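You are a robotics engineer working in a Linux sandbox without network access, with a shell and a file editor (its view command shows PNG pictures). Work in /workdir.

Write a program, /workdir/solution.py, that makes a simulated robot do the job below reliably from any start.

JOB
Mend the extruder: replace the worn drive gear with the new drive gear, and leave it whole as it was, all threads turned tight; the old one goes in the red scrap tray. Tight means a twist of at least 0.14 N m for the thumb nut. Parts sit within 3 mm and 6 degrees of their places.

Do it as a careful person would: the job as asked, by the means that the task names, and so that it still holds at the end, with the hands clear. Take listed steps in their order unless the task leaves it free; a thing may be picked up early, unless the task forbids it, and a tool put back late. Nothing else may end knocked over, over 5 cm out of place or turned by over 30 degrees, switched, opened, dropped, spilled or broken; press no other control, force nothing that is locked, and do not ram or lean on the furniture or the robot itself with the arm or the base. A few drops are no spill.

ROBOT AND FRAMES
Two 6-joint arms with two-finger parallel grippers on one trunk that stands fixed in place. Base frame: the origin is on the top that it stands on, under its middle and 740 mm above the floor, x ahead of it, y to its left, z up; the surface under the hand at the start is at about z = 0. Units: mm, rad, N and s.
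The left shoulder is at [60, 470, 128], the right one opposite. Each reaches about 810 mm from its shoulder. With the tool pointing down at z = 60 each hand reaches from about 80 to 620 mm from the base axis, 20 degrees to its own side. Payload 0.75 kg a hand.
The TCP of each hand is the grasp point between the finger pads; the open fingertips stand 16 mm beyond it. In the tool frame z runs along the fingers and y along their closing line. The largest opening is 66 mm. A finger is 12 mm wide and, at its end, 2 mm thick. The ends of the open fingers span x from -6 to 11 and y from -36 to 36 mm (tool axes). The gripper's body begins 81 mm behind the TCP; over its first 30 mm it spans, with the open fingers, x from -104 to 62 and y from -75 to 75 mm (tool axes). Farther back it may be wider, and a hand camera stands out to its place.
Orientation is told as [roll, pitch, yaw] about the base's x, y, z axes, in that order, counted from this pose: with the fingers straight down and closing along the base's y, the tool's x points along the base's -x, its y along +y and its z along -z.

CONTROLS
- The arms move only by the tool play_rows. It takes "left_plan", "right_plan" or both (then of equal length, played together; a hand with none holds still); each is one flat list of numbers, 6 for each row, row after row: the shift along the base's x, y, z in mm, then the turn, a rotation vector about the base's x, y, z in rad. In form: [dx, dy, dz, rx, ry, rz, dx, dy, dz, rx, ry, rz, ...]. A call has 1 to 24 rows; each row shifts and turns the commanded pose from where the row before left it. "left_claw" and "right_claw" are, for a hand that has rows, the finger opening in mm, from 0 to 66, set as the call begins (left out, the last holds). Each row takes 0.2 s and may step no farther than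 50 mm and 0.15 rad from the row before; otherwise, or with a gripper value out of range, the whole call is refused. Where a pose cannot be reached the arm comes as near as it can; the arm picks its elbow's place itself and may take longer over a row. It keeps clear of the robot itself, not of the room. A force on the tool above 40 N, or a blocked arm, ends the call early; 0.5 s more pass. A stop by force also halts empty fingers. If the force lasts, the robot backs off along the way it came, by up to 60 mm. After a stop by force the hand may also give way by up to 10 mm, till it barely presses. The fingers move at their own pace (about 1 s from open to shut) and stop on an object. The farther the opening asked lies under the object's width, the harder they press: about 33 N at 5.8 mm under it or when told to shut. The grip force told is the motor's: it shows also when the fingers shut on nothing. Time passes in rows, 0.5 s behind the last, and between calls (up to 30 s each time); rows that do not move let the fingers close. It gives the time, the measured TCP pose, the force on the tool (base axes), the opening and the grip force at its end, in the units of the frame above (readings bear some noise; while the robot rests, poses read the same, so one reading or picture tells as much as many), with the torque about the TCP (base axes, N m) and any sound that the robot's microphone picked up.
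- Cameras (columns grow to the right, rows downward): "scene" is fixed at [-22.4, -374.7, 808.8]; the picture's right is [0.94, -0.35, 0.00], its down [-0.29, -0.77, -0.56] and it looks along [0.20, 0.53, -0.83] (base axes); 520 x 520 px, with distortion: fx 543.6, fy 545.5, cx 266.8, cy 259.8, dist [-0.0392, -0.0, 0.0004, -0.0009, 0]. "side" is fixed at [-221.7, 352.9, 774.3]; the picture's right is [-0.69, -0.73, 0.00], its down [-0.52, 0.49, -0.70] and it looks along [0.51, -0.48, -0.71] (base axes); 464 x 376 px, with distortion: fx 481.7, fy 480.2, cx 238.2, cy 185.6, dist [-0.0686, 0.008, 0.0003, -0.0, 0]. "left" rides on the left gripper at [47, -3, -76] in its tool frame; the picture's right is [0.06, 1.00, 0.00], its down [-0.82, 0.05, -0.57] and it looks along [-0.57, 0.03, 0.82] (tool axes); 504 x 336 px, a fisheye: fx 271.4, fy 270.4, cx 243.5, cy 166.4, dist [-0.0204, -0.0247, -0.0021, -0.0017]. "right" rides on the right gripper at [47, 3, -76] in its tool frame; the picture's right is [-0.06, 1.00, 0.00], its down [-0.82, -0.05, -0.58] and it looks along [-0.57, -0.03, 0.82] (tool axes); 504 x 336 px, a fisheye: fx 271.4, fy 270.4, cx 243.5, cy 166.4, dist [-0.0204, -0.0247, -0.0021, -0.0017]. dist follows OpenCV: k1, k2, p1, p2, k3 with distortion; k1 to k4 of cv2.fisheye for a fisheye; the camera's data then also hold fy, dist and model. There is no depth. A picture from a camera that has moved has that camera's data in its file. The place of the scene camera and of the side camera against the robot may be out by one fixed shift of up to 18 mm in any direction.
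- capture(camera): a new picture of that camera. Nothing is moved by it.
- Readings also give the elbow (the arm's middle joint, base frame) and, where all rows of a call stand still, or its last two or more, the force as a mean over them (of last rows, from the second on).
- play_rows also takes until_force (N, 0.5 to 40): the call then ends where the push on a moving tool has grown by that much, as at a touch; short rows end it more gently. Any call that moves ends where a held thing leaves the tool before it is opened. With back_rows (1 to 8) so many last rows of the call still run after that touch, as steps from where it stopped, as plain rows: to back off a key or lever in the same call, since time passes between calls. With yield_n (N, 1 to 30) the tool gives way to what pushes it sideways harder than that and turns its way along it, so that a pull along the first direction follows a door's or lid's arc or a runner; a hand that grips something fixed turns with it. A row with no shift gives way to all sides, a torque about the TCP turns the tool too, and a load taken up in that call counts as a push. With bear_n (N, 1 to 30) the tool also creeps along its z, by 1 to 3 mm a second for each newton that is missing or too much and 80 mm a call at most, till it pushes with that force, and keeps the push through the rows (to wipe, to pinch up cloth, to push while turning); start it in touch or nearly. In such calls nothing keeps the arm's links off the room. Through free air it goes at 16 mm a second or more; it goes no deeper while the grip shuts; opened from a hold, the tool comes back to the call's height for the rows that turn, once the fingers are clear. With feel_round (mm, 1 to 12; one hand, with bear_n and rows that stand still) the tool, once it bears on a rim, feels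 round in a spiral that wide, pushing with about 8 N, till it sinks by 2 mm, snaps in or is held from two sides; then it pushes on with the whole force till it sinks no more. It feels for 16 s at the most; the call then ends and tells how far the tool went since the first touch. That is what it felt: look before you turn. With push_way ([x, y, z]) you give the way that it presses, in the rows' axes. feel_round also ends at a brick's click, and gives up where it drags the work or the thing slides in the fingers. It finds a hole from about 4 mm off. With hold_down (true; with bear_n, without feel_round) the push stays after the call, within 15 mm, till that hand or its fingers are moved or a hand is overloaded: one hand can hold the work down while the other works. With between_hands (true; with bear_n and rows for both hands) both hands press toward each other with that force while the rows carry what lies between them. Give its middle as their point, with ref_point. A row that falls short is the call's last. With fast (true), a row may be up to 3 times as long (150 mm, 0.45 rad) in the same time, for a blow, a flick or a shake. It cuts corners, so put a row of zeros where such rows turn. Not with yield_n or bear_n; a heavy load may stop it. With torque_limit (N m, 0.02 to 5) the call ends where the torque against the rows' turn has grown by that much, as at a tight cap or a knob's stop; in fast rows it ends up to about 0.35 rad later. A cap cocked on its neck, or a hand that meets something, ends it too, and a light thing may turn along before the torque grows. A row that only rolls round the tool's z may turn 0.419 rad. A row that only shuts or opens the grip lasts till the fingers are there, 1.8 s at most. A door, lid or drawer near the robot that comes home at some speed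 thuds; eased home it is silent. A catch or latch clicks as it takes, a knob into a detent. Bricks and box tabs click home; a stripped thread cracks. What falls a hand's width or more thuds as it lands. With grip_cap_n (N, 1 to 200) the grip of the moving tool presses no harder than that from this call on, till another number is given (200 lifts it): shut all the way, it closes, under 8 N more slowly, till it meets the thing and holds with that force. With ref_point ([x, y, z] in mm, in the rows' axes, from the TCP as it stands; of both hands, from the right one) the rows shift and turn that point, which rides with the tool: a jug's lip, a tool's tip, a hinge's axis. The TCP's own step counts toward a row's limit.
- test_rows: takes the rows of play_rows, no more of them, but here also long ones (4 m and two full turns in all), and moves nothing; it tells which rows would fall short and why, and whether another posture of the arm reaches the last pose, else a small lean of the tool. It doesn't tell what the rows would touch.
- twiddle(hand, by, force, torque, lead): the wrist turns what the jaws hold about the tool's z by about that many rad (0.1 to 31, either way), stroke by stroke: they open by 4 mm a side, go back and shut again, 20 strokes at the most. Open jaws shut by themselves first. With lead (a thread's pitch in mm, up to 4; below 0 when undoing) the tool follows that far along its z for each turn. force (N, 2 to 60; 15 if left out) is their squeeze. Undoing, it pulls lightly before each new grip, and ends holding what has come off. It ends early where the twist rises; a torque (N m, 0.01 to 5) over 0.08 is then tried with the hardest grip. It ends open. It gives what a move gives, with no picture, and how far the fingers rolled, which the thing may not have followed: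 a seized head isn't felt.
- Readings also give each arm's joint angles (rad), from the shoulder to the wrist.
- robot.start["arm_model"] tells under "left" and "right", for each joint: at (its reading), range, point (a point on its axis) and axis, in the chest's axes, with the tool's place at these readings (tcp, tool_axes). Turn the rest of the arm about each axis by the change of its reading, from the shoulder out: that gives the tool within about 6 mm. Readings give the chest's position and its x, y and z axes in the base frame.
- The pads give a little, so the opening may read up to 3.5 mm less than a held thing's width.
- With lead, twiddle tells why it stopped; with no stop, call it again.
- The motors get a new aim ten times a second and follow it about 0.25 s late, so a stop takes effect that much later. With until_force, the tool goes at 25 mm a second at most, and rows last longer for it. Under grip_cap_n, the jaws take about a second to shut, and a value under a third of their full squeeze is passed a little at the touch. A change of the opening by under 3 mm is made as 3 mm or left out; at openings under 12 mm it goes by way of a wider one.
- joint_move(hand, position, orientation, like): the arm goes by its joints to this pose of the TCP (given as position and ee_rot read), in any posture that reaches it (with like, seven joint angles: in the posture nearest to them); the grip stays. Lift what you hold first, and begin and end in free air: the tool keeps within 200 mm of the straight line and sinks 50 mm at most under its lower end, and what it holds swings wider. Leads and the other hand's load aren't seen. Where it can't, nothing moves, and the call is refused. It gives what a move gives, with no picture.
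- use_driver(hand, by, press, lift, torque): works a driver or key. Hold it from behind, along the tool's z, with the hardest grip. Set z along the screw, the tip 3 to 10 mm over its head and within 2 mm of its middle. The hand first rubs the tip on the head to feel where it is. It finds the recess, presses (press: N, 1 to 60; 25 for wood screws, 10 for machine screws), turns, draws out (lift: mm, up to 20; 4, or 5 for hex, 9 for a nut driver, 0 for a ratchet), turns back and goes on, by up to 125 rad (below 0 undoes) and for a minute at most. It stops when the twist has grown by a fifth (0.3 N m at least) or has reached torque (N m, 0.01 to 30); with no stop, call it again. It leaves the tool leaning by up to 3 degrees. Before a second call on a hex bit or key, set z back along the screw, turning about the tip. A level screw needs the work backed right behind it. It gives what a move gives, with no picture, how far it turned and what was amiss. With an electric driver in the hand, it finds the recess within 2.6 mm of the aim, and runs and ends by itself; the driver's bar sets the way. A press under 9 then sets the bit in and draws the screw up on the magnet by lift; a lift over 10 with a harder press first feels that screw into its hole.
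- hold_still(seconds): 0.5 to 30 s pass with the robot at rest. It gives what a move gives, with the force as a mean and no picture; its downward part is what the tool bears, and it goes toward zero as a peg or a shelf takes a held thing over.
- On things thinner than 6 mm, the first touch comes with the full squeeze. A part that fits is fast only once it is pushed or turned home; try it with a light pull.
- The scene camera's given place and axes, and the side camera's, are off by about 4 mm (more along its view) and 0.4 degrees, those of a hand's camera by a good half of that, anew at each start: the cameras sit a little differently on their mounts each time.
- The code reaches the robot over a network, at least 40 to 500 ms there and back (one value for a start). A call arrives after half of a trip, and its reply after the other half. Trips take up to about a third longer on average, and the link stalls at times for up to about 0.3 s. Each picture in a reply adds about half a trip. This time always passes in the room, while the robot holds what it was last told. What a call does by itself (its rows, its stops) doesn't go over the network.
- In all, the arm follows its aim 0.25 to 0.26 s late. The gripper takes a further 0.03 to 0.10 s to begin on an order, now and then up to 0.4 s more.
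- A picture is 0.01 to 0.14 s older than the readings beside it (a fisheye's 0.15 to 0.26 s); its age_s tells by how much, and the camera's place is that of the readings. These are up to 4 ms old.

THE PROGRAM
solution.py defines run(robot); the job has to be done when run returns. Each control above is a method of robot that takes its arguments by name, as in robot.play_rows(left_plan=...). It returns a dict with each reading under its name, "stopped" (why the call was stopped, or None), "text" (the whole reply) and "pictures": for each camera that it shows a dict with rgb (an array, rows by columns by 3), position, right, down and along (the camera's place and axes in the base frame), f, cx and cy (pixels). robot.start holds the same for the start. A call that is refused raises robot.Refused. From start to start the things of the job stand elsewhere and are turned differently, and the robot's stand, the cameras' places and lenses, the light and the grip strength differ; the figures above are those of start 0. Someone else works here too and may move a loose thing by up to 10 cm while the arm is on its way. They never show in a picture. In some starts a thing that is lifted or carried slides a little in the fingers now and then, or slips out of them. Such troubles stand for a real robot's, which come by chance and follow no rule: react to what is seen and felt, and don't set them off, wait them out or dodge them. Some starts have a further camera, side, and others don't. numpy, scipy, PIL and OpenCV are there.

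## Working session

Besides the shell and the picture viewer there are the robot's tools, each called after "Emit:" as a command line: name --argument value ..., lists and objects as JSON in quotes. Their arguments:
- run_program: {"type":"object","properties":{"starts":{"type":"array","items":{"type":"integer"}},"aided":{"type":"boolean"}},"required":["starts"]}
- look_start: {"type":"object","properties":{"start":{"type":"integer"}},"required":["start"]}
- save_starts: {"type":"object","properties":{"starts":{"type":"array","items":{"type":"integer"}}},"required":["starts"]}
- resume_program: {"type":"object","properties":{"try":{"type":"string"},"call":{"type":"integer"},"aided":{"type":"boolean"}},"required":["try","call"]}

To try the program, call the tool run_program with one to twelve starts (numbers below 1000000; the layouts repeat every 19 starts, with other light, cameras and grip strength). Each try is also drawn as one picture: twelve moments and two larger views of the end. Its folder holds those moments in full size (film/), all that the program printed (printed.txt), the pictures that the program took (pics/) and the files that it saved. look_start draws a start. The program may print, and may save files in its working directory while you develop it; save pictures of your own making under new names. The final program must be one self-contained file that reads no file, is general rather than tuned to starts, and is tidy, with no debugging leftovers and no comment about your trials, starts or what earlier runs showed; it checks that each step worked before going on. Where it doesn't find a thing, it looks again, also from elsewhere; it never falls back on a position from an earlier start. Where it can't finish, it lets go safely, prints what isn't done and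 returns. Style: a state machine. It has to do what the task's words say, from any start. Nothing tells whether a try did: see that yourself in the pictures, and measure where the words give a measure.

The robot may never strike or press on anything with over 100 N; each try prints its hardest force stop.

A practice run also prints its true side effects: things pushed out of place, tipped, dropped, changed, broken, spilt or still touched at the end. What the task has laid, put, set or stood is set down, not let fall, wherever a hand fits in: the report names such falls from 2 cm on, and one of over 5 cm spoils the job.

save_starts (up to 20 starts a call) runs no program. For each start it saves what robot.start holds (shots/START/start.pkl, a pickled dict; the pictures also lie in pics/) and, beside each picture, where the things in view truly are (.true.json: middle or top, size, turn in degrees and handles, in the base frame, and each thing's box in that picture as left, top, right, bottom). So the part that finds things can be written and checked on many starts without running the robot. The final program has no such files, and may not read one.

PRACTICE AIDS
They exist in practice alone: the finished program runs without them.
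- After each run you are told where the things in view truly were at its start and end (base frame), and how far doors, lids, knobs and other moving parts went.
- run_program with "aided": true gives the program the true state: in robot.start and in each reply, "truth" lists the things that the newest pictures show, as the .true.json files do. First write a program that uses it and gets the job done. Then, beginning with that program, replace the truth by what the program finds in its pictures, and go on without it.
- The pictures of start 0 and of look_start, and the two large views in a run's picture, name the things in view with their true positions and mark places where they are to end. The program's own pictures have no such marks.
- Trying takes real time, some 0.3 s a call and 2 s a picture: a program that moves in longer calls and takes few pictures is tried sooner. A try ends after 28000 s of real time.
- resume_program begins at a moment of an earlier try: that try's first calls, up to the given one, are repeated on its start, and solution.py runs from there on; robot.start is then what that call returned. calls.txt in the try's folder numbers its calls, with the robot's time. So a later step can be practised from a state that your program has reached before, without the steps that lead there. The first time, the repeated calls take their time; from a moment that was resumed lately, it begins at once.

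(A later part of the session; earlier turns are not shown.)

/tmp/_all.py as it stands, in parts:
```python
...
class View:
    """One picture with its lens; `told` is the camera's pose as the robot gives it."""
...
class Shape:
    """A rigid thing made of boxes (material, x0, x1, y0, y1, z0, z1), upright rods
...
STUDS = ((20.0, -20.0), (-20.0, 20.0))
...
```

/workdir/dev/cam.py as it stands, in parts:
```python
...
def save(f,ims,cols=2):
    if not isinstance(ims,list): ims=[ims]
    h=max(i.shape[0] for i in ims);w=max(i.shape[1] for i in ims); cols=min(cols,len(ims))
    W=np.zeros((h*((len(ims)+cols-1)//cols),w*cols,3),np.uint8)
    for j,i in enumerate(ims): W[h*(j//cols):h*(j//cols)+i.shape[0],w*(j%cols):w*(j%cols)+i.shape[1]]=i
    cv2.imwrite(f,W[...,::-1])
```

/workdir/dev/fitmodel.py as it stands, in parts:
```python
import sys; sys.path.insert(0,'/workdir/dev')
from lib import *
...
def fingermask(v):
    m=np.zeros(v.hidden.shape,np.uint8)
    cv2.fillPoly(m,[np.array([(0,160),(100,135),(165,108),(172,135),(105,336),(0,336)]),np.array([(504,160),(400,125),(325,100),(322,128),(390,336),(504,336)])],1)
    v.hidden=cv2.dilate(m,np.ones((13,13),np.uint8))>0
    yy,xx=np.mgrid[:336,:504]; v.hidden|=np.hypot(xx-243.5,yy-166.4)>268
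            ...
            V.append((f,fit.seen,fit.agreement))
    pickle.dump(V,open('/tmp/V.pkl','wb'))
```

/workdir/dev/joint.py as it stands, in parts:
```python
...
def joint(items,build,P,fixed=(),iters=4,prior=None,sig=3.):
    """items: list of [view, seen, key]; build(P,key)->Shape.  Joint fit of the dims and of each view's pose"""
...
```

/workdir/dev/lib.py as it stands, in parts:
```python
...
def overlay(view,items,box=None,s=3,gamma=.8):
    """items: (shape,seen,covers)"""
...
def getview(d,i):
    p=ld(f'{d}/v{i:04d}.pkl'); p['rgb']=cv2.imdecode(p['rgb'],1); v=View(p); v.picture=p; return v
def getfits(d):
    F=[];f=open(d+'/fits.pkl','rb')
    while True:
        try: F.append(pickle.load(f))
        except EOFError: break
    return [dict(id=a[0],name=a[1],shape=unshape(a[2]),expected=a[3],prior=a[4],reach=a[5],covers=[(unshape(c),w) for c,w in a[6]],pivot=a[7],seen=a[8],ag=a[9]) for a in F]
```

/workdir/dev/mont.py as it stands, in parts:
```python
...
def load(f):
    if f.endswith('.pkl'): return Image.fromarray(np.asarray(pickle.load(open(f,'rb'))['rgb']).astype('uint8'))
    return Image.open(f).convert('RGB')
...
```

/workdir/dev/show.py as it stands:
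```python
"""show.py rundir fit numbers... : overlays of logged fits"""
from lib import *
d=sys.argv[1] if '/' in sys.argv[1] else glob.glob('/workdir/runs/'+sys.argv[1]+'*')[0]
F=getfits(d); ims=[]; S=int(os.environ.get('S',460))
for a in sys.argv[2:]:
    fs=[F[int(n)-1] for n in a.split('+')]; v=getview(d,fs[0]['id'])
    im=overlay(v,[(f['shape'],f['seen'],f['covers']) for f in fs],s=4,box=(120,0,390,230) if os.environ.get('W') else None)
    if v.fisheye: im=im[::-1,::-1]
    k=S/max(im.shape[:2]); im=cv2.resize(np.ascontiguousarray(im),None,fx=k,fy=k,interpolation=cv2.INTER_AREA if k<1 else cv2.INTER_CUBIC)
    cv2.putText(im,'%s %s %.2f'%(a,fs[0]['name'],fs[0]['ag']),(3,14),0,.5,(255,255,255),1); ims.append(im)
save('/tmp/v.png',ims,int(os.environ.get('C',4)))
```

```bash
cd /workdir; cat runs/009_start6/log.txt | cut -c1-200; python3 -c "
import pickle; m=pickle.load(open('shots/0/start.pkl','rb'))['arm_model']['left']; print(m['axis'],m['range'])"; head -75 runs/009_start0/log.txt | cut -c1-170; grep -n "STROKE\|STOP\|TEXT" runs/009_start0/log.txt | cut -c1-200
```

```text
[2 3]   move l run [250. 330. 240.] miss [  1.    0.2  -2.8   0.9   0.9 -26.5] F [ 2.  -1.4  1.5] op 66.0
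[3 3] mount True [ 46.88  -2.03 -73.47]
[5 7]   move r run [ 250. -330.  240.] miss [-0.2  0.3 -1.9 -0.6  0.7 -0.2] F [1.3 1.2 1.8] op 66.0
[6 7] mount True [ 47.56   5.63 -76.02]
[[0.0, 0.0, -1.0], [0.7881, 0.6156, 0.0], [0.0, 0.0, 0.0], [0.7881, 0.6156, 0.0], [-0.6054, 0.775, -0.1812], [0.7882, 0.6155, -0.0007], [0.0149, -0.0179, 0.9997]] [[-3.05433, 3.05433], [-1.81514, 1.22173], [0.0, 0.0], [0.03491, 3.10669], [-3.05433, 3.05433], [-1.8326, 2.19911], [-3.05433, 3.05433]]
[2 4]   move l run [250. 330. 240.] miss [ -0.2   0.1  -2.4   1.    0.8 -30.6] F [ 0.9 -1.9  1.6] op 65.9
[3 4] mount True [ 46.17  -4.87 -79.37]
[5 8]   move r run [ 250. -330.  240.] miss [ 2.5 -1.1 -4.  -0.6  0.8 -0. ] F [2.3 2.1 0.7] op 65.9
[6 8] mount True [ 47.06   2.33 -74.64]
[7 13]   move r run [160. -66. 200.] miss [-2.  -2.7  1.6  0.2  0.3 -0.4] F [-0.5 -3.8 -1.8] op 65.9
[8 13]   fit 1 frame ag 0.86 n 1139 moved [13.2  4.8  1.6 -0.5  1.8  1.2]
[9 15]   move r run [155.1 -22.9 140. ] miss [ 1.1  1.   2.3  0.2 -0.1  0. ] F [-0.5 -3.6 -1.5] op 65.9
[10 15]   fit 2 frame ag 0.85 n 963 moved [-0.2  0.6  0.1  0.   0.2 -0. ]
[10 15] gauge [155.59 -22.17   0.  ] (array([ 0.01,  0.  ,  0.  , -0.04, -0.  ,  0.02]), array([ 0.04, -0.04, -0.03]))
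[11 18]   move r run [175.6 -42.1 130. ] miss [-3.   0.5  5.3  0.5 -0.3  0.2] F [1.3 3.6 0.5] op 33.9
[12 18]   fit 3 frame ag 0.82 n 995 moved [ 0.2 -0.2  0.2  0.1 -0.   0.1]
[13 20]   move r run [175.6 -42.1 110. ] miss [-0.4  2.   1.1  0.3 -0.1  0.2] F [0.  1.  0.8] op 33.9
[14 22]   move r settle [175.6 -42.1 105. ] miss [ 0.2  1.   2.2  0.2 -0.1  0.1] F [0.4 1.3 0.8] op 33.9
[15 23]   move r settle [175.6 -42.1 105. ] miss [ 0.4  1.2  0.6  0.5 -0.1 -0.3] F [-0.6 -3.  -0.6] op 33.9
[16 25]   move r settle [175.6 -42.1 105. ] miss [ 0.6 -0.9 -1.2 -0.  -0.1 -0.2] F [-0.1 -0.7 -1.8] op 33.9
[17 27]   move r settle [175.6 -42.1 105. ] miss [ 0.3 -0.4 -1.7 -0.5  0.2  0.2] F [1.1 4.1 0.1] op 33.9
[18 29]   move r settle [175.6 -42.1 105. ] miss [ 1.4  0.9 -1.1 -0.1 -0.1 -0.4] F [ 0.1 -2.8 -0.1] op 33.9
[19 29]   fit 4 frame ag 0.79 n 999 moved [ 0.1  0.2 -0.1 -0.   0.   0. ]
[20 32]   roll 2.99 got 2.98 {} at [175.  -41.5 105. ] F [-0.2 -3.  -0.4] M [0.05 0.01 0.05] op 33.9
[21 32]   fit 5 frame ag 0.81 n 521 moved [-1.  -0.7 -0.7  0.1  0.1 -0.1]
[22 34]   grip 0 -> 20.3 33.2 F [-0.4 -0.9  0.6]
[23 38]   roll -5.40 got -5.38 {} at [176.9 -41.6 105.4] F [-0.9 -1.5  0.8] M [-0.09 -0.02 -0.03] op 20.0
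[24 40]   move r run [176.9 -41.6 113.4] miss [ 0.1 -0.1  7.9  0.3 -0.1 -1.1] F [  0.7   2.2 -22.9] op 20.0
[24 40] STROKE 0 up 0.6
[25 41]   move r run [176.9 -41.6 105.4] miss [ 0.1 -0.1 -0.2  0.  -0.  -0.5] F [0.8 2.8 0.1] op 20.0
[26 43]   grip 34 -> 33.9 0.1 F [ 1.1  2.2 -0.6]
[27 46]   roll 5.39 got 5.38 {} at [176.3 -42.  107.1] F [ 1.   2.6 -0.1] M [-0.03 -0.02  0.06] op 33.9
[28 46]   fit 6 frame ag 0.78 n 567 moved [-0.3 -0.2 -0.5  0.1 -0.   0.1]
[29 49]   move r settle [175.4 -42.  105.6] miss [-1.3 -0.6  0.1 -0.2  0.1 -0.1] F [ 0.  -0.2 -0.3] op 33.9
[30 50]   move r settle [175.4 -42.  105.6] miss [-1.2  0.2  1.4 -0.1  0.   0.1] F [0.4 1.4 1. ] op 33.9
[31 52]   grip 0 -> 19.5 33.1 F [-1.2  0.1  0.7]
[32 55]   roll -5.40 got -5.39 {} at [176.2 -42.6 104.7] F [-0.1 -1.8  3.7] M [ 0.04 -0.06 -0.08] op 19.4
[33 58]   move r run [176.2 -42.6 112.7] miss [ 0.  -0.1  7.7 -0.  -0.  -0.4] F [  2.8   5.3 -22.6] op 19.4
[33 58] STROKE 1 up 0.9
[34 59]   move r run [176.2 -42.6 104.7] miss [ 0.  -0.1 -0.3  0.1 -0.1 -0.4] F [  1.5   4.2 -19. ] op 19.4
[35 60]   grip 34 -> 34.4 0.0 F [-0.1  0.3 -1.8]
[36 64]   roll 5.38 got 5.37 {} at [175.  -41.9 117.4] F [-0.5  0.5 -1.1] M [ 0.05 -0.03 -0.01] op 34.4
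[37 64]   fit 7 frame ag 0.77 n 534 moved [-0.1 -0.3 -0.5  0.1 -0.   0.1]
[38 68]   move r settle [175.3 -42.  106.2] miss [ 0.3  1.1  4.2  0.5 -0.  -0. ] F [ 0.6 -2.2 -0.7] op 34.4
[39 70]   move r settle [175.3 -42.  106.2] miss [-1.3  0.1 -0.7  0.  -0.2  0.2] F [ 0.3 -0.1 -2.6] op 34.4
[40 72]   grip 0 -> 19.5 32.8 F [-0.8  1.3 -0.5]
[41 76]   roll -5.40 got -5.39 {} at [176.1 -42.5 108.9] F [-0.6  1.6  0.7] M [-0.18  0.01 -0.01] op 19.5
[42 77]   move r run [176.1 -42.5 116.9] miss [ 0.  -0.   7.9 -0.1  0.1 -0.3] F [  0.7   6.3 -19.3] op 19.4
[42 77] STROKE 2 up 0.9
[43 78]   move r run [176.1 -42.5 108.9] miss [ 0.  -0.  -0.1 -0.  -0.  -0. ] F [ -0.5  -1.8 -14.7] op 19.4
[44 80]   grip 34 -> 34.4 0.2 F [-0.1 -0.6 -1.3]
[45 83]   roll 5.39 got 5.38 {} at [177.4 -37.6 120.2] F [0.4 0.6 0.1] M [-0.02 -0.01  0.02] op 34.4
[46 83]   fit 8 frame ag 0.79 n 660 moved [-0.3 -0.5 -0.3  0.1  0.  -0. ]
[47 88]   move r settle [175.3 -42.  106.8] miss [-0.5 -2.  -2.2 -0.8  0.1  0.2] F [0.2 0.6 1.8] op 34.4
[48 89]   move r settle [175.3 -42.  106.8] miss [-0.4 -1.1  0.1 -0.3 -0.   0.1] F [1.3 0.6 1.2] op 34.4
[49 90]   grip 0 -> 19.8 32.9 F [-0.1  1.4  3.9]
[50 94]   roll -5.40 got -5.38 {} at [177.  -41.5 107.2] F [0.8 0.1 4.1] M [-0.05 -0.22 -0.03] op 19.8
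[51 97]   move r run [177.  -41.5 115.2] miss [ 0.1 -0.   7.8  0.1 -0.1 -0.5] F [  1.8   5.8 -21.8] op 19.8
[51 97] STROKE 3 up 0.9
[52 98]   move r run [177.  -41.5 107.2] miss [ 0.1 -0.  -0.2  0.1 -0.1  0.1] F [ 3.3  4.4 -3.9] op 19.8
[53 99]   grip 34 -> 33.8 0.1 F [ 1.   2.6 -0.7]
[54 103]   roll 5.39 got 5.38 {} at [174.6 -41.2 112.9] F [ 1.4  4.2 -0.2] M [-0.02  0.03  0.02] op 33.8
[55 103]   fit 9 frame ag 0.75 n 542 moved [-0.5 -0.4 -0.2  0.1 -0.   0. ]
[56 106]   move r settle [175.2 -42.  107.4] miss [ 0.5  1.   0.3  0.2 -0.1 -0.1] F [-0.2 -0.1  1.5] op 33.8
[57 108]   move r settle [175.2 -42.  107.4] miss [-0.9  0.1  2.3  0.2 -0.1  0. ] F [-0.3 -2.2 -0.2] op 33.8
[58 109]   grip 0 -> 20.3 32.8 F [-2.4 -0.9  1.1]
[59 112]   roll -5.40 got -5.39 {} at [176.9 -41.7 105.6] F [-1.6  0.2  0. ] M [-0.19 -0.1  -0.04] op 20.3
[60 115]   move r run [176.9 -41.7 113.6] miss [-0.   0.1  7.8  0.2  0.  -0.4] F [  0.6   6.6 -18.9] op 20.2
[60 115] STROKE 4 up 0.8
[61 116]   move r run [176.9 -41.7 105.6] miss [ 0.   0.  -0.2 -0.2  0.1 -0.3] F [ 1.9  7.8 -3.3] op 20.2
[62 117]   grip 34 -> 34.2 0.0 F [ 0.6  1.9 -1. ]
[63 121]   roll 5.39 got 5.39 {} at [177.7 -43.  111.3] F [ 0.2  1.7 -0.3] M [-0.06  0.01  0.03] op 34.2
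[64 121]   fit 10 frame ag 0.73 n 535 moved [-0.5 -0.1 -0.3  0.   0.  -0.1]
[65 124]   move r settle [175.2 -42.  108. ] miss [-0.1  1.1  0.1  0.1 -0.1  0.1] F [-1.  -3.5 -0.5] op 34.2
[66 125]   move r settle [175.2 -42.  108. ] miss [ 0.7  0.6  1.5  0.2 -0.1  0.1] F [-0.7 -4.4 -0.7] op 34.2
[67 126]   grip 0 -> 20.6 33.6 F [-0.2 -3.9  0. ]
[68 130]   roll -5.40 got -5.39 {} at [176.1 -42.4 107. ] F [-0.2 -3.1  1.1] M [-0.05 -0.21 -0.01] op 20.6
[69 132]   move r run [176.1 -42.4 115. ] miss [ 0.1 -0.   7.6  0.1 -0.2 -0.5] F [  1.8   4.3 -21.1] op 20.6
[69 132] STROKE 5 up 0.9
[70 134]   move r run [176.1 -42.4 107. ] miss [ 0.2 -0.1 -0.3 -0.   0.1 -0.2] F [ 2.8  6.  -3.3] op 20.6
24:[24 40] STROKE 0 up 0.6
34:[33 58] STROKE 1 up 0.9
44:[42 77] STROKE 2 up 0.9
54:[51 97] STROKE 3 up 0.9
64:[60 115] STROKE 4 up 0.8
74:[69 132] STROKE 5 up 0.9
84:[78 151] STROKE 6 up 1.0
93:[86 169] STROKE 7 up 7.4
117:[112 214] STROKE 0 up 0.8
126:[120 230] STROKE 1 up 0.7
135:[128 245] STROKE 2 up 0.7
144:[136 260] STROKE 3 up 0.3
154:[145 278] STROKE 4 up 0.8
164:[154 295] STROKE 5 up 0.5
174:[163 312] STROKE 6 up 0.5
184:[172 329] STROKE 7 up 5.8
234:[236 428] STOPPED stopped in row 8 (right hand): the force on the tool passed its limit at 42 N (the readings are from after the stop); the commanded pose is now the measured one
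```

```bash
cd /workdir; sed -n '88,106p;186,300p' runs/009_start0/log.txt | grep -v "settle" | cut -c1-150
```

```text
[82 157]   fit 12 frame ag 0.75 n 659 moved [-0.6 -0.6 -0.7  0.1 -0.  -0.1]
[84 163]   grip 0 -> 20.3 33.0 F [-1.6  0.7  4.5]
[85 166]   roll -5.40 got -5.40 {} at [176.6 -42.2 109.5] F [-0.2  0.9  3. ] M [-0.03 -0.02 -0.01] op 20.3
[86 169]   move r run [176.6 -42.2 117.5] miss [-0.5  1.4  0.9  0.1  0.1 -0.2] F [-0.7  0.7 -1.3] op 20.3
[86 169] STROKE 7 up 7.4
[87 171]   move r run [177.1 -43.6 141.6] miss [ 0.4  1.5  0.7  0.2  0.1 -0.1] F [ 0.4  1.1 -1.5] op 20.3
[88 171]   fit 13 frame ag 0.83 n 1011 moved [-0.2 -0.5 -0.6  0.1 -0.1  0. ]
[90 180]   move r park [ 130. -230.   31.] miss [-4.1 -1.9 -3.1 -0.2  0.3  0.1] F [1.  0.4 1.5] op 20.3
[92 183]   move r park [ 130. -230.   13.] miss [-1.4 -1.6 -5.7 -0.2  0.2 -0.1] F [-1.5 -6.6 27. ] op 20.3
[93 184]   move r park [ 131.4 -228.4   18.7] miss [ 0.  -0.2  0.1 -0.1  0.1 -0. ] F [-0.2 -8.2 27.5] op 20.3
[94 187]   grip 34 -> 34.2 0.0 F [0.6 0.4 0.2]
[95 188]   move r park [ 130. -230.   54.] miss [-0.4 -1.3 -4.5 -0.4  0.1 -0.3] F [ 0.9  0.3 -0.8] op 34.2
[97 190]   move r park [ 130. -230.  150.] miss [-0.1  2.2 -1.5 -0.2  0.2 -0.3] F [ 0.4  0.3 -1.4] op 34.2
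[98 193]   move r run [154.9 -22.  140. ] miss [ 0.1 -0.2  3.2 -0.1 -0.1 -0.2] F [ 1.2 -2.6 -0.5] op 34.2
[99 193]   fit 14 frame ag 0.83 n 901 moved [-1.  -0.3 -0.1  0.1  0.  -0. ]
[100 195]   move r run [134.8  -2.  130. ] miss [ 0.6 -1.   0.6  0.5 -0.1 -0.3] F [-0.1 -3.8 -0.6] op 34.2
[101 195]   fit 15 frame ag 0.82 n 517 moved [-0.7  0.1 -0.2  0.  -0.1  0.1]
[102 198]   move r run [135.   -1.5 110. ] miss [-0.1  0.3 -2.   0.1 -0.1 -0.1] F [-0.6  0.6  0.5] op 34.2
[174 331]   fit 25 frame ag 0.79 n 844 moved [ 0.  -0.3 -0.6  0.1 -0.1  0. ]
[176 340]   move r park [ 190. -230.   31.] miss [-3.  -0.2 -3.1 -0.2 -0.1  0.6] F [ 0.5 -0.3  0.4] op 19.4
[178 343]   move r park [ 190. -230.   13.] miss [-2.5 -0.1 -6.3 -0.2  0.3  0.3] F [-2.5 -6.4 24.5] op 19.4
[179 344]   move r park [ 192.5 -229.9   19.3] miss [-0.1 -0.1  0.1 -0.1 -0.  -0. ] F [-0.7 -6.4 26.3] op 19.4
[180 346]   grip 34 -> 34.4 0.1 F [-0.9 -0.1 -0.2]
[181 348]   move r park [ 190. -230.   54.] miss [ 0.7 -2.2 -2.  -0.6  0.3  0.1] F [ 0.5 -1.6 -2. ] op 34.4
[183 350]   move r park [ 190. -230.  150.] miss [ 0.2  2.9 -0.7 -0.1 -0.1  0.2] F [-0.4 -0.2 -2.1] op 34.4
[184 353]   move r run [155.1 -21.  140. ] miss [-0.3 -2.   1.8  0.1 -0.   0. ] F [-0.6 -3.1 -1.5] op 34.4
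[185 353]   fit 26 frame ag 0.80 n 863 moved [-0.7 -0.7 -0.3  0.1  0.1 -0.2]
[186 355]   move r run [155.1 -21.1 130. ] miss [ 0.8 -1.5  0.9 -0.1 -0.1  0.3] F [1.2 2.1 0.8] op 65.9
[187 355]   fit 27 frame ag 0.83 n 910 moved [-0.1 -0.4 -0.4  0.1  0.   0. ]
[188 357]   move r run [155.1 -21.  103.5] miss [ 1.4  1.1  0.7 -0.   0.  -0. ] F [-0.6  1.2  0.6] op 65.9
[189 357]   fit 28 frame ag 0.82 n 931 moved [ 0.  -0.5 -0.1  0.1  0.1 -0.1]
[190 360]   move r run [155.2 -21.   91.5] miss [ 1.3  0.7  0.5  0.2 -0.  -0.1] F [-0.6  0.2  1.5] op 65.9
[196 367]   fit 29 frame ag 0.82 n 934 moved [-0.3 -0.3 -0.6  0.1  0.1 -0.2]
[197 369]   grip 0 -> 48.8 32.6 F [0.2 1.2 1.2]
[198 369]   fit 30 frame ag 0.67 n 899 moved [ 0.7  0.1 -0.6  0.1  0.1 -0.3]
[199 372]   move r run [155.2 -20.6 101.5] miss [ 0.2  0.9  2.2  0.2 -0.  -0.1] F [ 1.   0.8 -2.6] op 48.8
[201 374]   move r run [155.2 -20.6 111.5] miss [ 0.8  0.8  2.   0.5 -0.1 -0.3] F [ 1.5  0.  -1.8] op 48.8
[203 377]   move r run [155.2 -20.6 126.5] miss [ 1.3 -0.2  2.6  0.2 -0.4 -0.3] F [-0.3 -0.1 -2.5] op 48.8
[205 380]   move r run [155.2 -20.6 146.5] miss [-0.6  0.9  2.6  0.3 -0.1 -0.1] F [ 0.  -0.2 -2.2] op 48.8
[207 385]   move r park [ 250.  -230.    28.5] miss [-2.8 -2.2 -1.5  0.   0.1 -0.9] F [-0.2  0.3  0.8] op 48.8
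[209 388]   move r park [ 250.  -230.    10.5] miss [-1.8 -0.8 -6.5 -0.5  0.3 -0. ] F [-2.2 -3.4 20.5] op 48.8
[210 389]   move r park [ 251.8 -229.2   17. ] miss [ 0.  -0.1  0.1 -0.1  0.1 -0. ] F [-1.8 -3.  20.9] op 48.8
[211 390]   grip 66 -> 65.0 0.0 F [ 3.8 -0.9 13.1]
[212 391]   move r park [ 250.  -230.    51.5] miss [-0.4 -0.2 -3.7 -0.3  0.1  0.5] F [ 1.   0.6 -1.9] op 65.8
[214 394]   move r park [ 250. -230.  150.] miss [ 0.1 -0.2  0.1 -0.1  0.3 -0.5] F [-0.1 -0.2 -2.1] op 65.8
[215 397]   move r run [155.2 -20.6 150. ] miss [ 1.5  1.7  1.1  0.1 -0.  -0.4] F [-1.3 -4.4 -0.8] op 65.8
[216 397]   fit 31 frame ag 0.75 n 930 moved [-0.8 -0.7 -0.2  0.   0.  -0.1]
[217 399]   move r run [175.2 -40.9 130. ] miss [-0.4  2.4  6.9  0.5 -0.4 -0.1] F [0.4 4.2 1. ] op 29.8
[218 399]   fit 32 frame ag 0.79 n 890 moved [-0.4 -0.7  0.3  0.   0.1 -0. ]
[219 402]   move r run [175.2 -40.9  93. ] miss [-0.7  1.  -0.6  0.1 -0.1 -0.1] F [ 0.6 -0.3  0.6] op 29.8
[220 402]   fit 33 frame ag 0.76 n 863 moved [ 0.3 -0.7 -0.   0.1  0.1  0. ]
[221 405]   move r run [175.2 -40.9  81. ] miss [-0.5 -0.6  0.2  0.3 -0.2  0. ] F [ 0.4 -0.1  0.7] op 29.8
[223 407]   fit 34 frame ag 0.69 n 860 moved [ 0.  -0.1  0.1 -0.   0.  -0.1]
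[224 409]   grip 0 -> 10.9 33.0 F [ 1.2  1.1 -0.4]
[225 409]   fit 35 frame ag 0.71 n 823 moved [-0.4  0.  -0.3  0.1 -0.1  0.2]
[226 412]   move r run [175.2 -40.9  91. ] miss [ 0.4 -1.4  0.3  0.4 -0.  -0.2] F [-0.4 -0.5 -1.5] op 10.9
[228 414]   move r run [175.2 -40.9 101. ] miss [ 0.3 -0.5  0.5  0.1  0.  -0.1] F [-0.7 -0.9 -1.1] op 10.9
[230 417]   move r run [175.2 -40.9 116. ] miss [-0.2 -0.1 -0.1  0.   0.  -0. ] F [-0.7  1.  -1.6] op 10.9
[232 420]   move r run [175.2 -40.9 136. ] miss [-0.1 -0.2 -0.8  0.1 -0.   0. ] F [ 0.  -0.5 -1.2] op 10.9
[234 425]   move r park [ 130. -300.   29.] miss [-0.4 -1.9 -3.2 -0.5 -0.   0.1] F [0.1 1.3 0.8] op 10.9
[236 428] STOPPED stopped in row 8 (right hand): the force on the tool passed its limit at 42 N (the readings are from after the stop); the commanded 
[236 428]   move r park [ 130. -300.   11.] miss [-0.3 -0.5 -5.2 -0.1  0.1  0.3] F [ 0.2 -0.4  5.8] op 10.9
[237 429]   move r park [ 130.3 -299.5   16.2] miss [ 0.1 -0.  -0.  -0.   0.   0. ] F [-0.2 -0.9  1.1] op 10.9
[238 430]   grip 30 -> 28.6 0.0 F [-6.9 -0.8  8.5]
[239 432]   move r park [ 130. -300.   52.] miss [-1.7 -5.4 -7.3 -1.4  0.5  0.2] F [-0.6  0.3 -0.9] op 29.8
[241 434]   move r park [ 130. -300.  150.] miss [-3.  -0.6 -3.7 -0.9  0.4 -0.1] F [ 0.4  0.3 -1.4] op 29.8
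[242 437]   move r run [155.3 -20.9 150. ] miss [-0.2 -3.1  1.5 -0.   0.1  0.2] F [-0.4 -4.  -1.1] op 29.8
[243 437]   fit 36 frame ag 0.74 n 885 moved [-1.4 -0.5 -0.4  0.1  0.  -0.1]
[244 439]   move r run [135.4  -0.8 130. ] miss [ 0.6 -2.3  1.3  0.  -0.1 -0.3] F [ 0.  -3.5 -1.2] op 29.8
[245 439]   fit 37 frame ag 0.71 n 534 moved [-0.7 -0.  -0.4  0.   0.1 -0.1]
[246 442]   move r run [135.5  -0.6  93. ] miss [ 0.8 -3.3 -2.  -0.8  0.2 -0. ] F [0.  0.4 2.1] op 29.8
[247 442]   fit 38 frame ag 0.59 n 453 moved [-0.1 -0.2 -0.3  0.1  0.   0. ]
[248 445]   move r run [135.5  -0.5  81. ] miss [-0.6 -1.1 -1.8 -0.6  0.2  0.1] F [0.  1.  1.1] op 29.8
[253 450]   fit 39 frame ag 0.64 n 577 moved [-0.4 -0.1 -0.2 -0.  -0.1  0.1]
[254 452]   grip 0 -> 10.9 32.9 F [-0.4 -0.9  0.6]
[255 452]   fit 40 frame ag 0.53 n 420 moved [-0.   0.   0.1  0.   0.  -0. ]
[256 454]   move r run [135.6  -0.5  91. ] miss [ 1.1 -0.6  7.3  0.5 -0.2 -0.3] F [-0.6  3.  -3. ] op 10.9
[258 457]   move r run [135.6  -0.5 101. ] miss [ 0.9 -0.6 11.   0.8 -0.3  0. ] F [-1.4  3.3 -2.5] op 10.9
[260 459]   move r run [135.6  -0.5 116. ] miss [ 0.6 -0.9 13.1  1.5 -0.4  0.2] F [-0.8  3.  -2.2] op 10.9
[262 462]   move r run [135.6  -0.5 136. ] miss [-2.1  1.8 13.1  1.8 -0.1  0.2] F [ 0.3  0.2 -2.3] op 10.9
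[264 467]   move r park [ 190. -300.   29.] miss [-2.6 -3.  -1.6 -0.5  0.2  0.2] F [0.1 0.1 1.6] op 10.9
[266 470]   move r park [ 190. -300.   11.] miss [-1.2 -1.8 -7.  -0.6  0.3 -0.1] F [-1.1 -7.2 26. ] op 10.9
[267 471]   move r park [ 191.2 -298.2   18. ] miss [-0.  -0.1  0.1  0.1  0.1  0. ] F [-2.2 -6.2 26.7] op 10.9
[268 473]   grip 30 -> 29.8 0.1 F [ 0.7  0.4 -0.3]
[269 474]   move r park [ 190. -300.   52.] miss [ 2.3  1.4  0.6  0.4 -0.3 -0.4] F [ 0.7 -1.8 -1.6] op 29.8
[271 477]   move r park [ 190. -300.  150.] miss [-0.1 -0.5  1.8  0.1 -0.2 -0.2] F [ 0.4  0.1 -1.6] op 29.8
[272 480]   move r run [155.5 -20.6 150. ] miss [ 0.   1.6  2.1 -0.  -0.1  0.2] F [-0.4 -4.3 -1.4] op 29.8
[273 480]   fit 41 frame ag 0.71 n 854 moved [-1.1 -0.4 -0.3  0.1  0.  -0.1]
[274 482]   move r run [155.5 -20.6 130. ] miss [ 0.9 -1.4  2.1  0.2 -0.2 -0.1] F [0.6 0.3 1.4] op 65.8
[275 482]   fit 42 frame ag 0.70 n 833 moved [ 0.  -0.2 -0.1  0.1  0.1 -0. ]
[276 486]   move r run [155.5 -20.6  81. ] miss [ 1.4  0.4  0.1 -0.   0.  -0.2] F [-1.  -0.3  0.8] op 65.8
[277 486]   fit 43 frame ag 0.55 n 834 moved [ 0.1 -0.2  0.1  0.1  0.   0.1]
[278 488]   move r run [155.5 -20.6  69. ] miss [-1.   0.8 -0.1  0.1  0.  -0. ] F [0.6 0.7 1.8] op 65.8
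[284 497]   fit 44 frame ag 0.51 n 829 moved [-0.1  0.2  0.1  0.   0.   0.1]
[285 500]   grip 0 -> 49.0 33.2 F [0.2 3.7 0.6]
[286 500]   fit 45 frame ag 0.48 n 808 moved [-0.1  0.4  0.1  0.  -0.2  0.2]
[287 503]   move r run [155.5 -20.7  79. ] miss [ 0.1  2.5  5.   0.8 -0.2 -0.1] F [-1.1 -0.4 -2.3] op 49.0
[289 505]   move r run [155.5 -20.7  89. ] miss [ 0.2  2.6  5.2  0.8 -0.3 -0. ] F [ 1.  -0.6 -1.6] op 49.0
[291 508]   move r run [155.5 -20.7 104. ] miss [ 0.4  1.2  5.2  0.6  0.1 -0.2] F [ 0.2  0.1 -2. ] op 49.0
[293 511]   move r run [155.5 -20.7 124. ] miss [ 0.2  1.   5.2  0.7  0.1 -0.2] F [ 0.1  0.2 -2.2] op 49.0
[295 516]   move r park [ 250. -300.   29.] miss [-0.7 -0.1 -2.1 -0.3 -0.2  0.1] F [-0.3  0.3  1.1] op 49.0
[297 519]   move r park [ 250. -300.   11.] miss [-0.2 -0.6 -5.4 -0.6 -0.   0.1] F [-2.2 -4.2 17.6] op 49.0
[298 520]   move r park [ 250.2 -299.4   16.4] miss [-0.  -0.  -0.   0.1  0.   0. ] F [-1.7 -4.4 18.2] op 49.0
[299 523]   grip 66 -> 65.9 0.1 F [ 0.  -1.1 -0.6]
[300 524]   move r park [ 250. -300.   52.] miss [ 0.2 -0.4 -1.6 -0.5 -0.  -0. ] F [ 0.  -1.  -2.1] op 65.9
[302 526]   move r park [ 250. -300.  150.] miss [ 1.   1.5 -0.4 -0.2 -0.  -0.1] F [ 0.7 -0.4 -1.9] op 65.9
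[303 530]   move r run [155.5 -20.7 150. ] miss [ 1.  -0.7  2.1  0.1  0.4  0.1] F [-0.7 -4.2 -1. ] op 65.9
[304 530]   fit 46 frame ag 0.79 n 1056 moved [-0.2 -0.4  0.   0.1  0.1 -0.2]
[305 535]   move r run [155.5 -20.8 125. ] miss [ 0.2 -0.5  0.8  0.6  0.6 -0.2] F [-1.  -0.3  1.1] op 65.9
[306 535]   fit 47 frame ag 0.81 n 1141 moved [-0.4 -0.8 -0.2  0.  -0.1 -0. ]
[307 539]   move r run [155.5 -20.8 125. ] miss [-1.2  1.3  6.3  0.7 -0.1  0.6] F [ 0.   1.9 -1. ] op 65.9
[308 539]   fit 48 frame ag 0.81 n 1092 moved [-0.6 -0.5 -0.1 -0.   0.  -0.4]
[309 542]   move r run [155.5 -20.8 125. ] miss [-0.6 -0.3  2.7  0.4  0.  -0.6] F [ 0.9  0.9 -0.1] op 65.9
[310 542]   fit 49 frame ag 0.74 n 1047 moved [-0.7  0.4  0.1 -0.1 -0.  -0.1]
[311 546]   move r run [155.5 -20.8 125. ] miss [ 1.7 -1.3  2.3  0.2 -0.5 -0.1] F [0.5 4.  0.3] op 65.9
[312 546]   fit 50 frame ag 0.83 n 1040 moved [-0.3 -0.2  0.  -0.   0.  -0. ]
[313 549]   move r run [155.5 -20.8 125. ] miss [-1.7  0.9  1.4  0.2 -0.8  0.3] F [0.7 4.1 0.2] op 65.9
[314 549]   fit 51 frame ag 0.80 n 1100 moved [-0.5  0.3 -0.2 -0.  -0.  -0.1]
```

View /workdir/runs/009_start0/film.png

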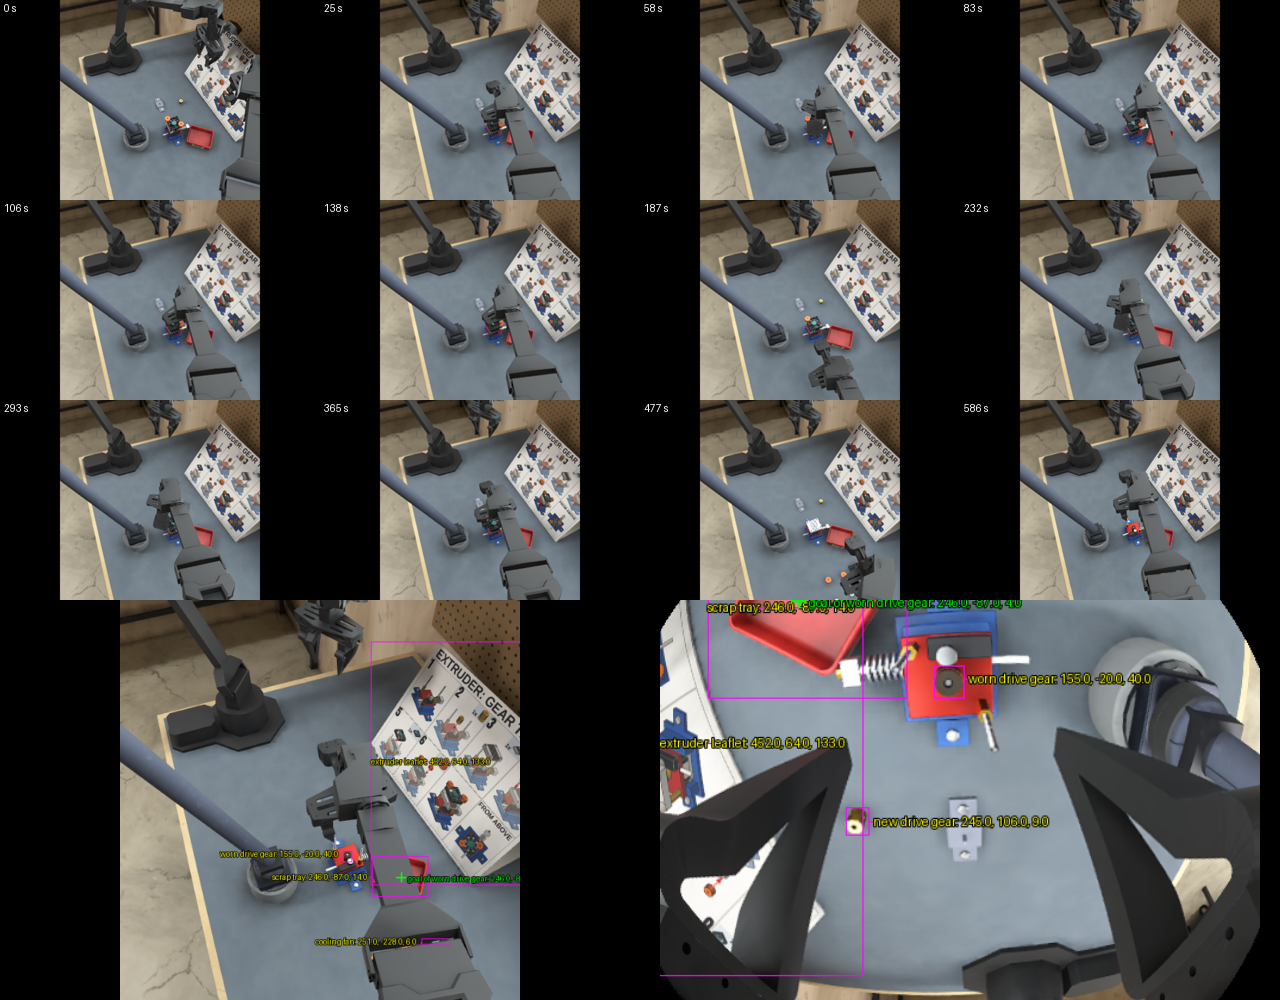

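```bash
cd /workdir; S=620 C=3 python3 dev/show.py 009_start0 47 49 51 52 53 54; tail -8 runs/009_start0/log.txt | cut -c1-120; ls runs/009_start0/v*.pkl | sed 's/.*v0//;s/.pkl//' | tr '\n' ' '
```

```text
[316 560]   move r run [155.5 -20.8 125. ] miss [ 0.3  1.8 -2.3  0.3  0.8 -0.8] F [ 0.2 -0.4 -0.2] op 65.9
[317 560]   fit 52 frame ag 0.84 n 1017 moved [-0.9 -0.6 -0.  -0.1  0.1 -0.3]
[319 569]   move r run [155.5 -20.8 150. ] miss [ 1.8 -0.3  0.5 -0.4 -0.6 -0. ] F [-0.4  0.9 -0.4] op 65.9
[320 571]   move r run [155.1 -80.8 110. ] miss [ 1.8 -0.  -0.3 -0.6  0.   0.1] F [-0.1  2.7  0.1] op 65.9
[321 571]   fit 53 frame ag 0.83 n 961 moved [-0.2 -0.5 -0.2  0.1  0.   0. ]
[323 580]   move r run [113.6 -63.5 110. ] miss [-1.6  0.8 -0.8  0.2  0.5  0.2] F [ 0.7 -2.5 -0.5] op 65.9
[324 580]   fit 54 frame ag 0.75 n 1212 moved [ 0.3  0.1 -0.7 -0.   0.1 -0.1]
[325 586]   move r run [155.5 -20.6 150. ] miss [ 1.3  0.5 -1.5 -0.2 -0.2  0. ] F [-1.5 -3.9 -1.3] op 65.9
008 010 012 019 021 028 037 046 055 064 073 082 088 091 096 099 101 106 108 116 124 132 140 149 158 167 174 177 182 185 187 189 196 198 200 202 204 206 208 213 216 218 220 223 225 227 229 231 233 235 240 243 245 247 253 255 257 259 261 263 265 270 273 275 277 284 286 288 290 292 294 296 301 304 306 308 310 312 314 317 321 324 
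```

View /tmp/v.png

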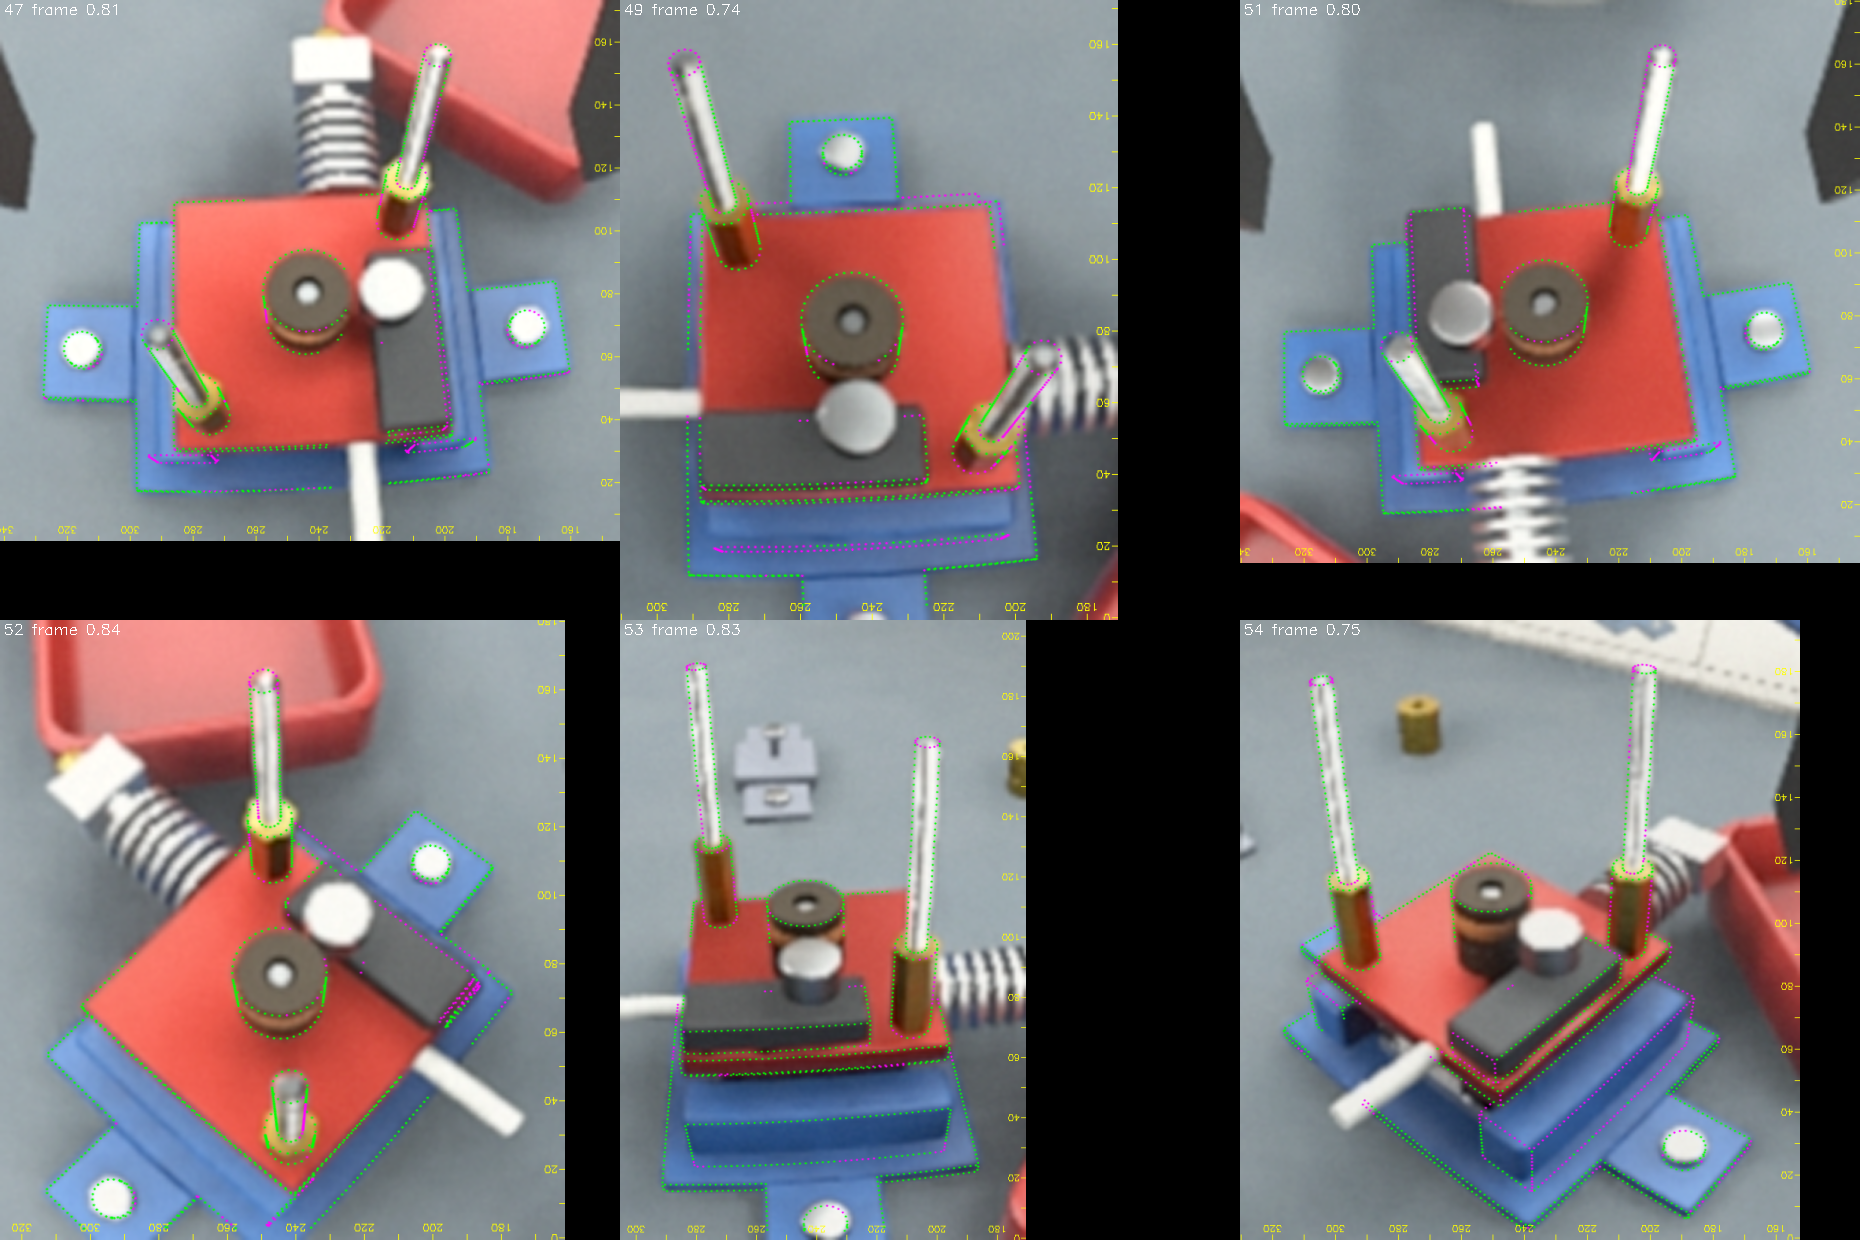

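```bash
cd /workdir; cat > /tmp/t11.py <<'E'
import sys; sys.path.insert(0,'/workdir/dev')
from fitmodel import *
from joint import joint
P=dict(px=33.74,py=39.5,pz=2.65,tx=11.68,ty=61.85,by=52.25,br=4.33,bz=5.5,wx=26.87,wy=34.46,wz=18.71,rx=26.8,ry0=-27.1,ry1=26,rz0=26,rz1=30.45,ix0=-25.88,ix1=11.04,iy0=-25.05,iy1=-13.5,iz1=37,
 hex=4.05,hz=52,sr=2,st=94,bey=-15.5,ber=6,bez=44,gr=8,gz=49,shr=2.4,sink=25.15,sz0=52.2,sz1=64.18,fx=24.97,fz0=75.35,hr=9.14,cr=2.56,nr=10.54,nz0=89.29,nz1=100.16,nb=2.11)
def model(p,key):
    g=type('o',(),p)
    B=[('blue',-g.px,g.px,-g.py,g.py,0,g.pz),('blue',-g.tx,g.tx,-g.ty,g.ty,0,g.pz),('blue',-g.wx,g.wx,-g.wy,-21,g.pz,g.wz),('blue',-g.wx,g.wx,21,g.wy,g.pz,g.wz),
       ('cover',-21,21,-21,21,g.pz,g.rz0),('red',-g.rx,g.rx,g.ry0,g.ry1,g.rz0,g.rz1),('black',g.ix0,g.ix1,g.iy0,g.iy1,g.rz1,g.iz1),
       ('cover',27.5,72,-17,1,19,36),('cover',-52,-27.5,-11,-5,25,31)]
    R=[('white',0,g.by,g.br,g.pz,g.bz),('white',0,-g.by,g.br,g.pz,g.bz),('white',0,g.bey,g.ber,g.iz1,g.bez),('black',0,0,g.gr,31,g.gz)]+[('gold',x,y,g.hex,g.rz1,g.hz) for x,y in STUDS]+[('white',x,y,g.sr,g.hz,g.st) for x,y in STUDS]
    M=[('white',0,0,g.shr,g.gz)]
    if key:
        B+=[('white',-g.sink,g.sink,-g.sink,g.sink,g.sz0,g.sz1)]; R+=[('white',20,-20,6,64,75),('white',-20,20,6,64,75)]
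        B+=[('black',-g.fx,g.fx,-g.fx,g.fx,g.fz0,86)]; M+=[('teal',0,0,g.hr,86),('hole',20,20,g.cr,86),('hole',-20,-20,g.cr,86)]
        R+=[('orange',20,-20,g.nr,g.nz0,g.nz1),('orange',-20,20,g.nr,g.nz0,g.nz1)]; M+=[('hole',20,-20,g.nb,g.nz1),('hole',-20,20,g.nb,g.nz1)]
    return Shape(B,R,M,1.2345)
items=[];d='runs/009_start0'
for f in getfits(d)[45:]:
    v=getview(d,f['id']); fingermask(v); items+=[[v,f['seen'],0]]*1
for f,seen,a in ld('/tmp/V.pkl')[:60]:
    if f[-5] in '235':
        v=View(ld(f)); fingermask(v); items.append([v,seen,1])
P=joint(items,model,P,iters=7)
save('/tmp/v.png',[overlay(v,[(model(P,k),s)],s=3)[::-1,::-1] for v,s,k in [items[i] for i in (1,3,7,8)]],4)
ims=[]
for i in (88,91,96,204,206,208,213,229,231,235,240,292,294,296,301):
    v=getview(d,i); im=(255*(v.rgb/255)**.75).astype('uint8')[20:230,130:370][::-1,::-1]; im=cv2.resize(im,None,fx=1.5,fy=1.5,interpolation=cv2.INTER_CUBIC); cv2.putText(im,str(i),(3,14),0,.5,(255,255,0)); ims.append(im)
save('/tmp/w.png',ims,5)
E
python3 /tmp/t11.py
```

```text
iter 0 agree 0.813 maxstep 2.32
iter 1 agree 0.840 maxstep 0.27
iter 2 agree 0.841 maxstep 0.14
iter 3 agree 0.840 maxstep 0.08
iter 4 agree 0.840 maxstep 0.14
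iter 5 agree 0.840 maxstep 0.16
iter 6 agree 0.845 maxstep 0.26
px=33.75, py=39.45, pz=2.90(?), tx=11.64, ty=61.78, by=52.16, br=4.36, bz=6.41(?), wx=27.16, wy=33.30, wz=17.26(?), rx=26.79, ry0=-26.98, ry1=26.69, rz0=25.22, rz1=30.40, ix0=-25.62, ix1=10.78, iy0=-25.79, iy1=-12.31, iz1=38.14, hex=4.06, hz=51.88(?), sr=1.71, st=93.84(?), bey=-15.48, ber=5.85, bez=46.63(?), gr=7.92, gz=47.45(?), shr=1.60, sink=25.15, sz0=52.24, sz1=64.23, fx=24.96, fz0=75.38, hr=9.17, cr=2.53, nr=10.55, nz0=89.27, nz1=100.16, nb=2.06
```

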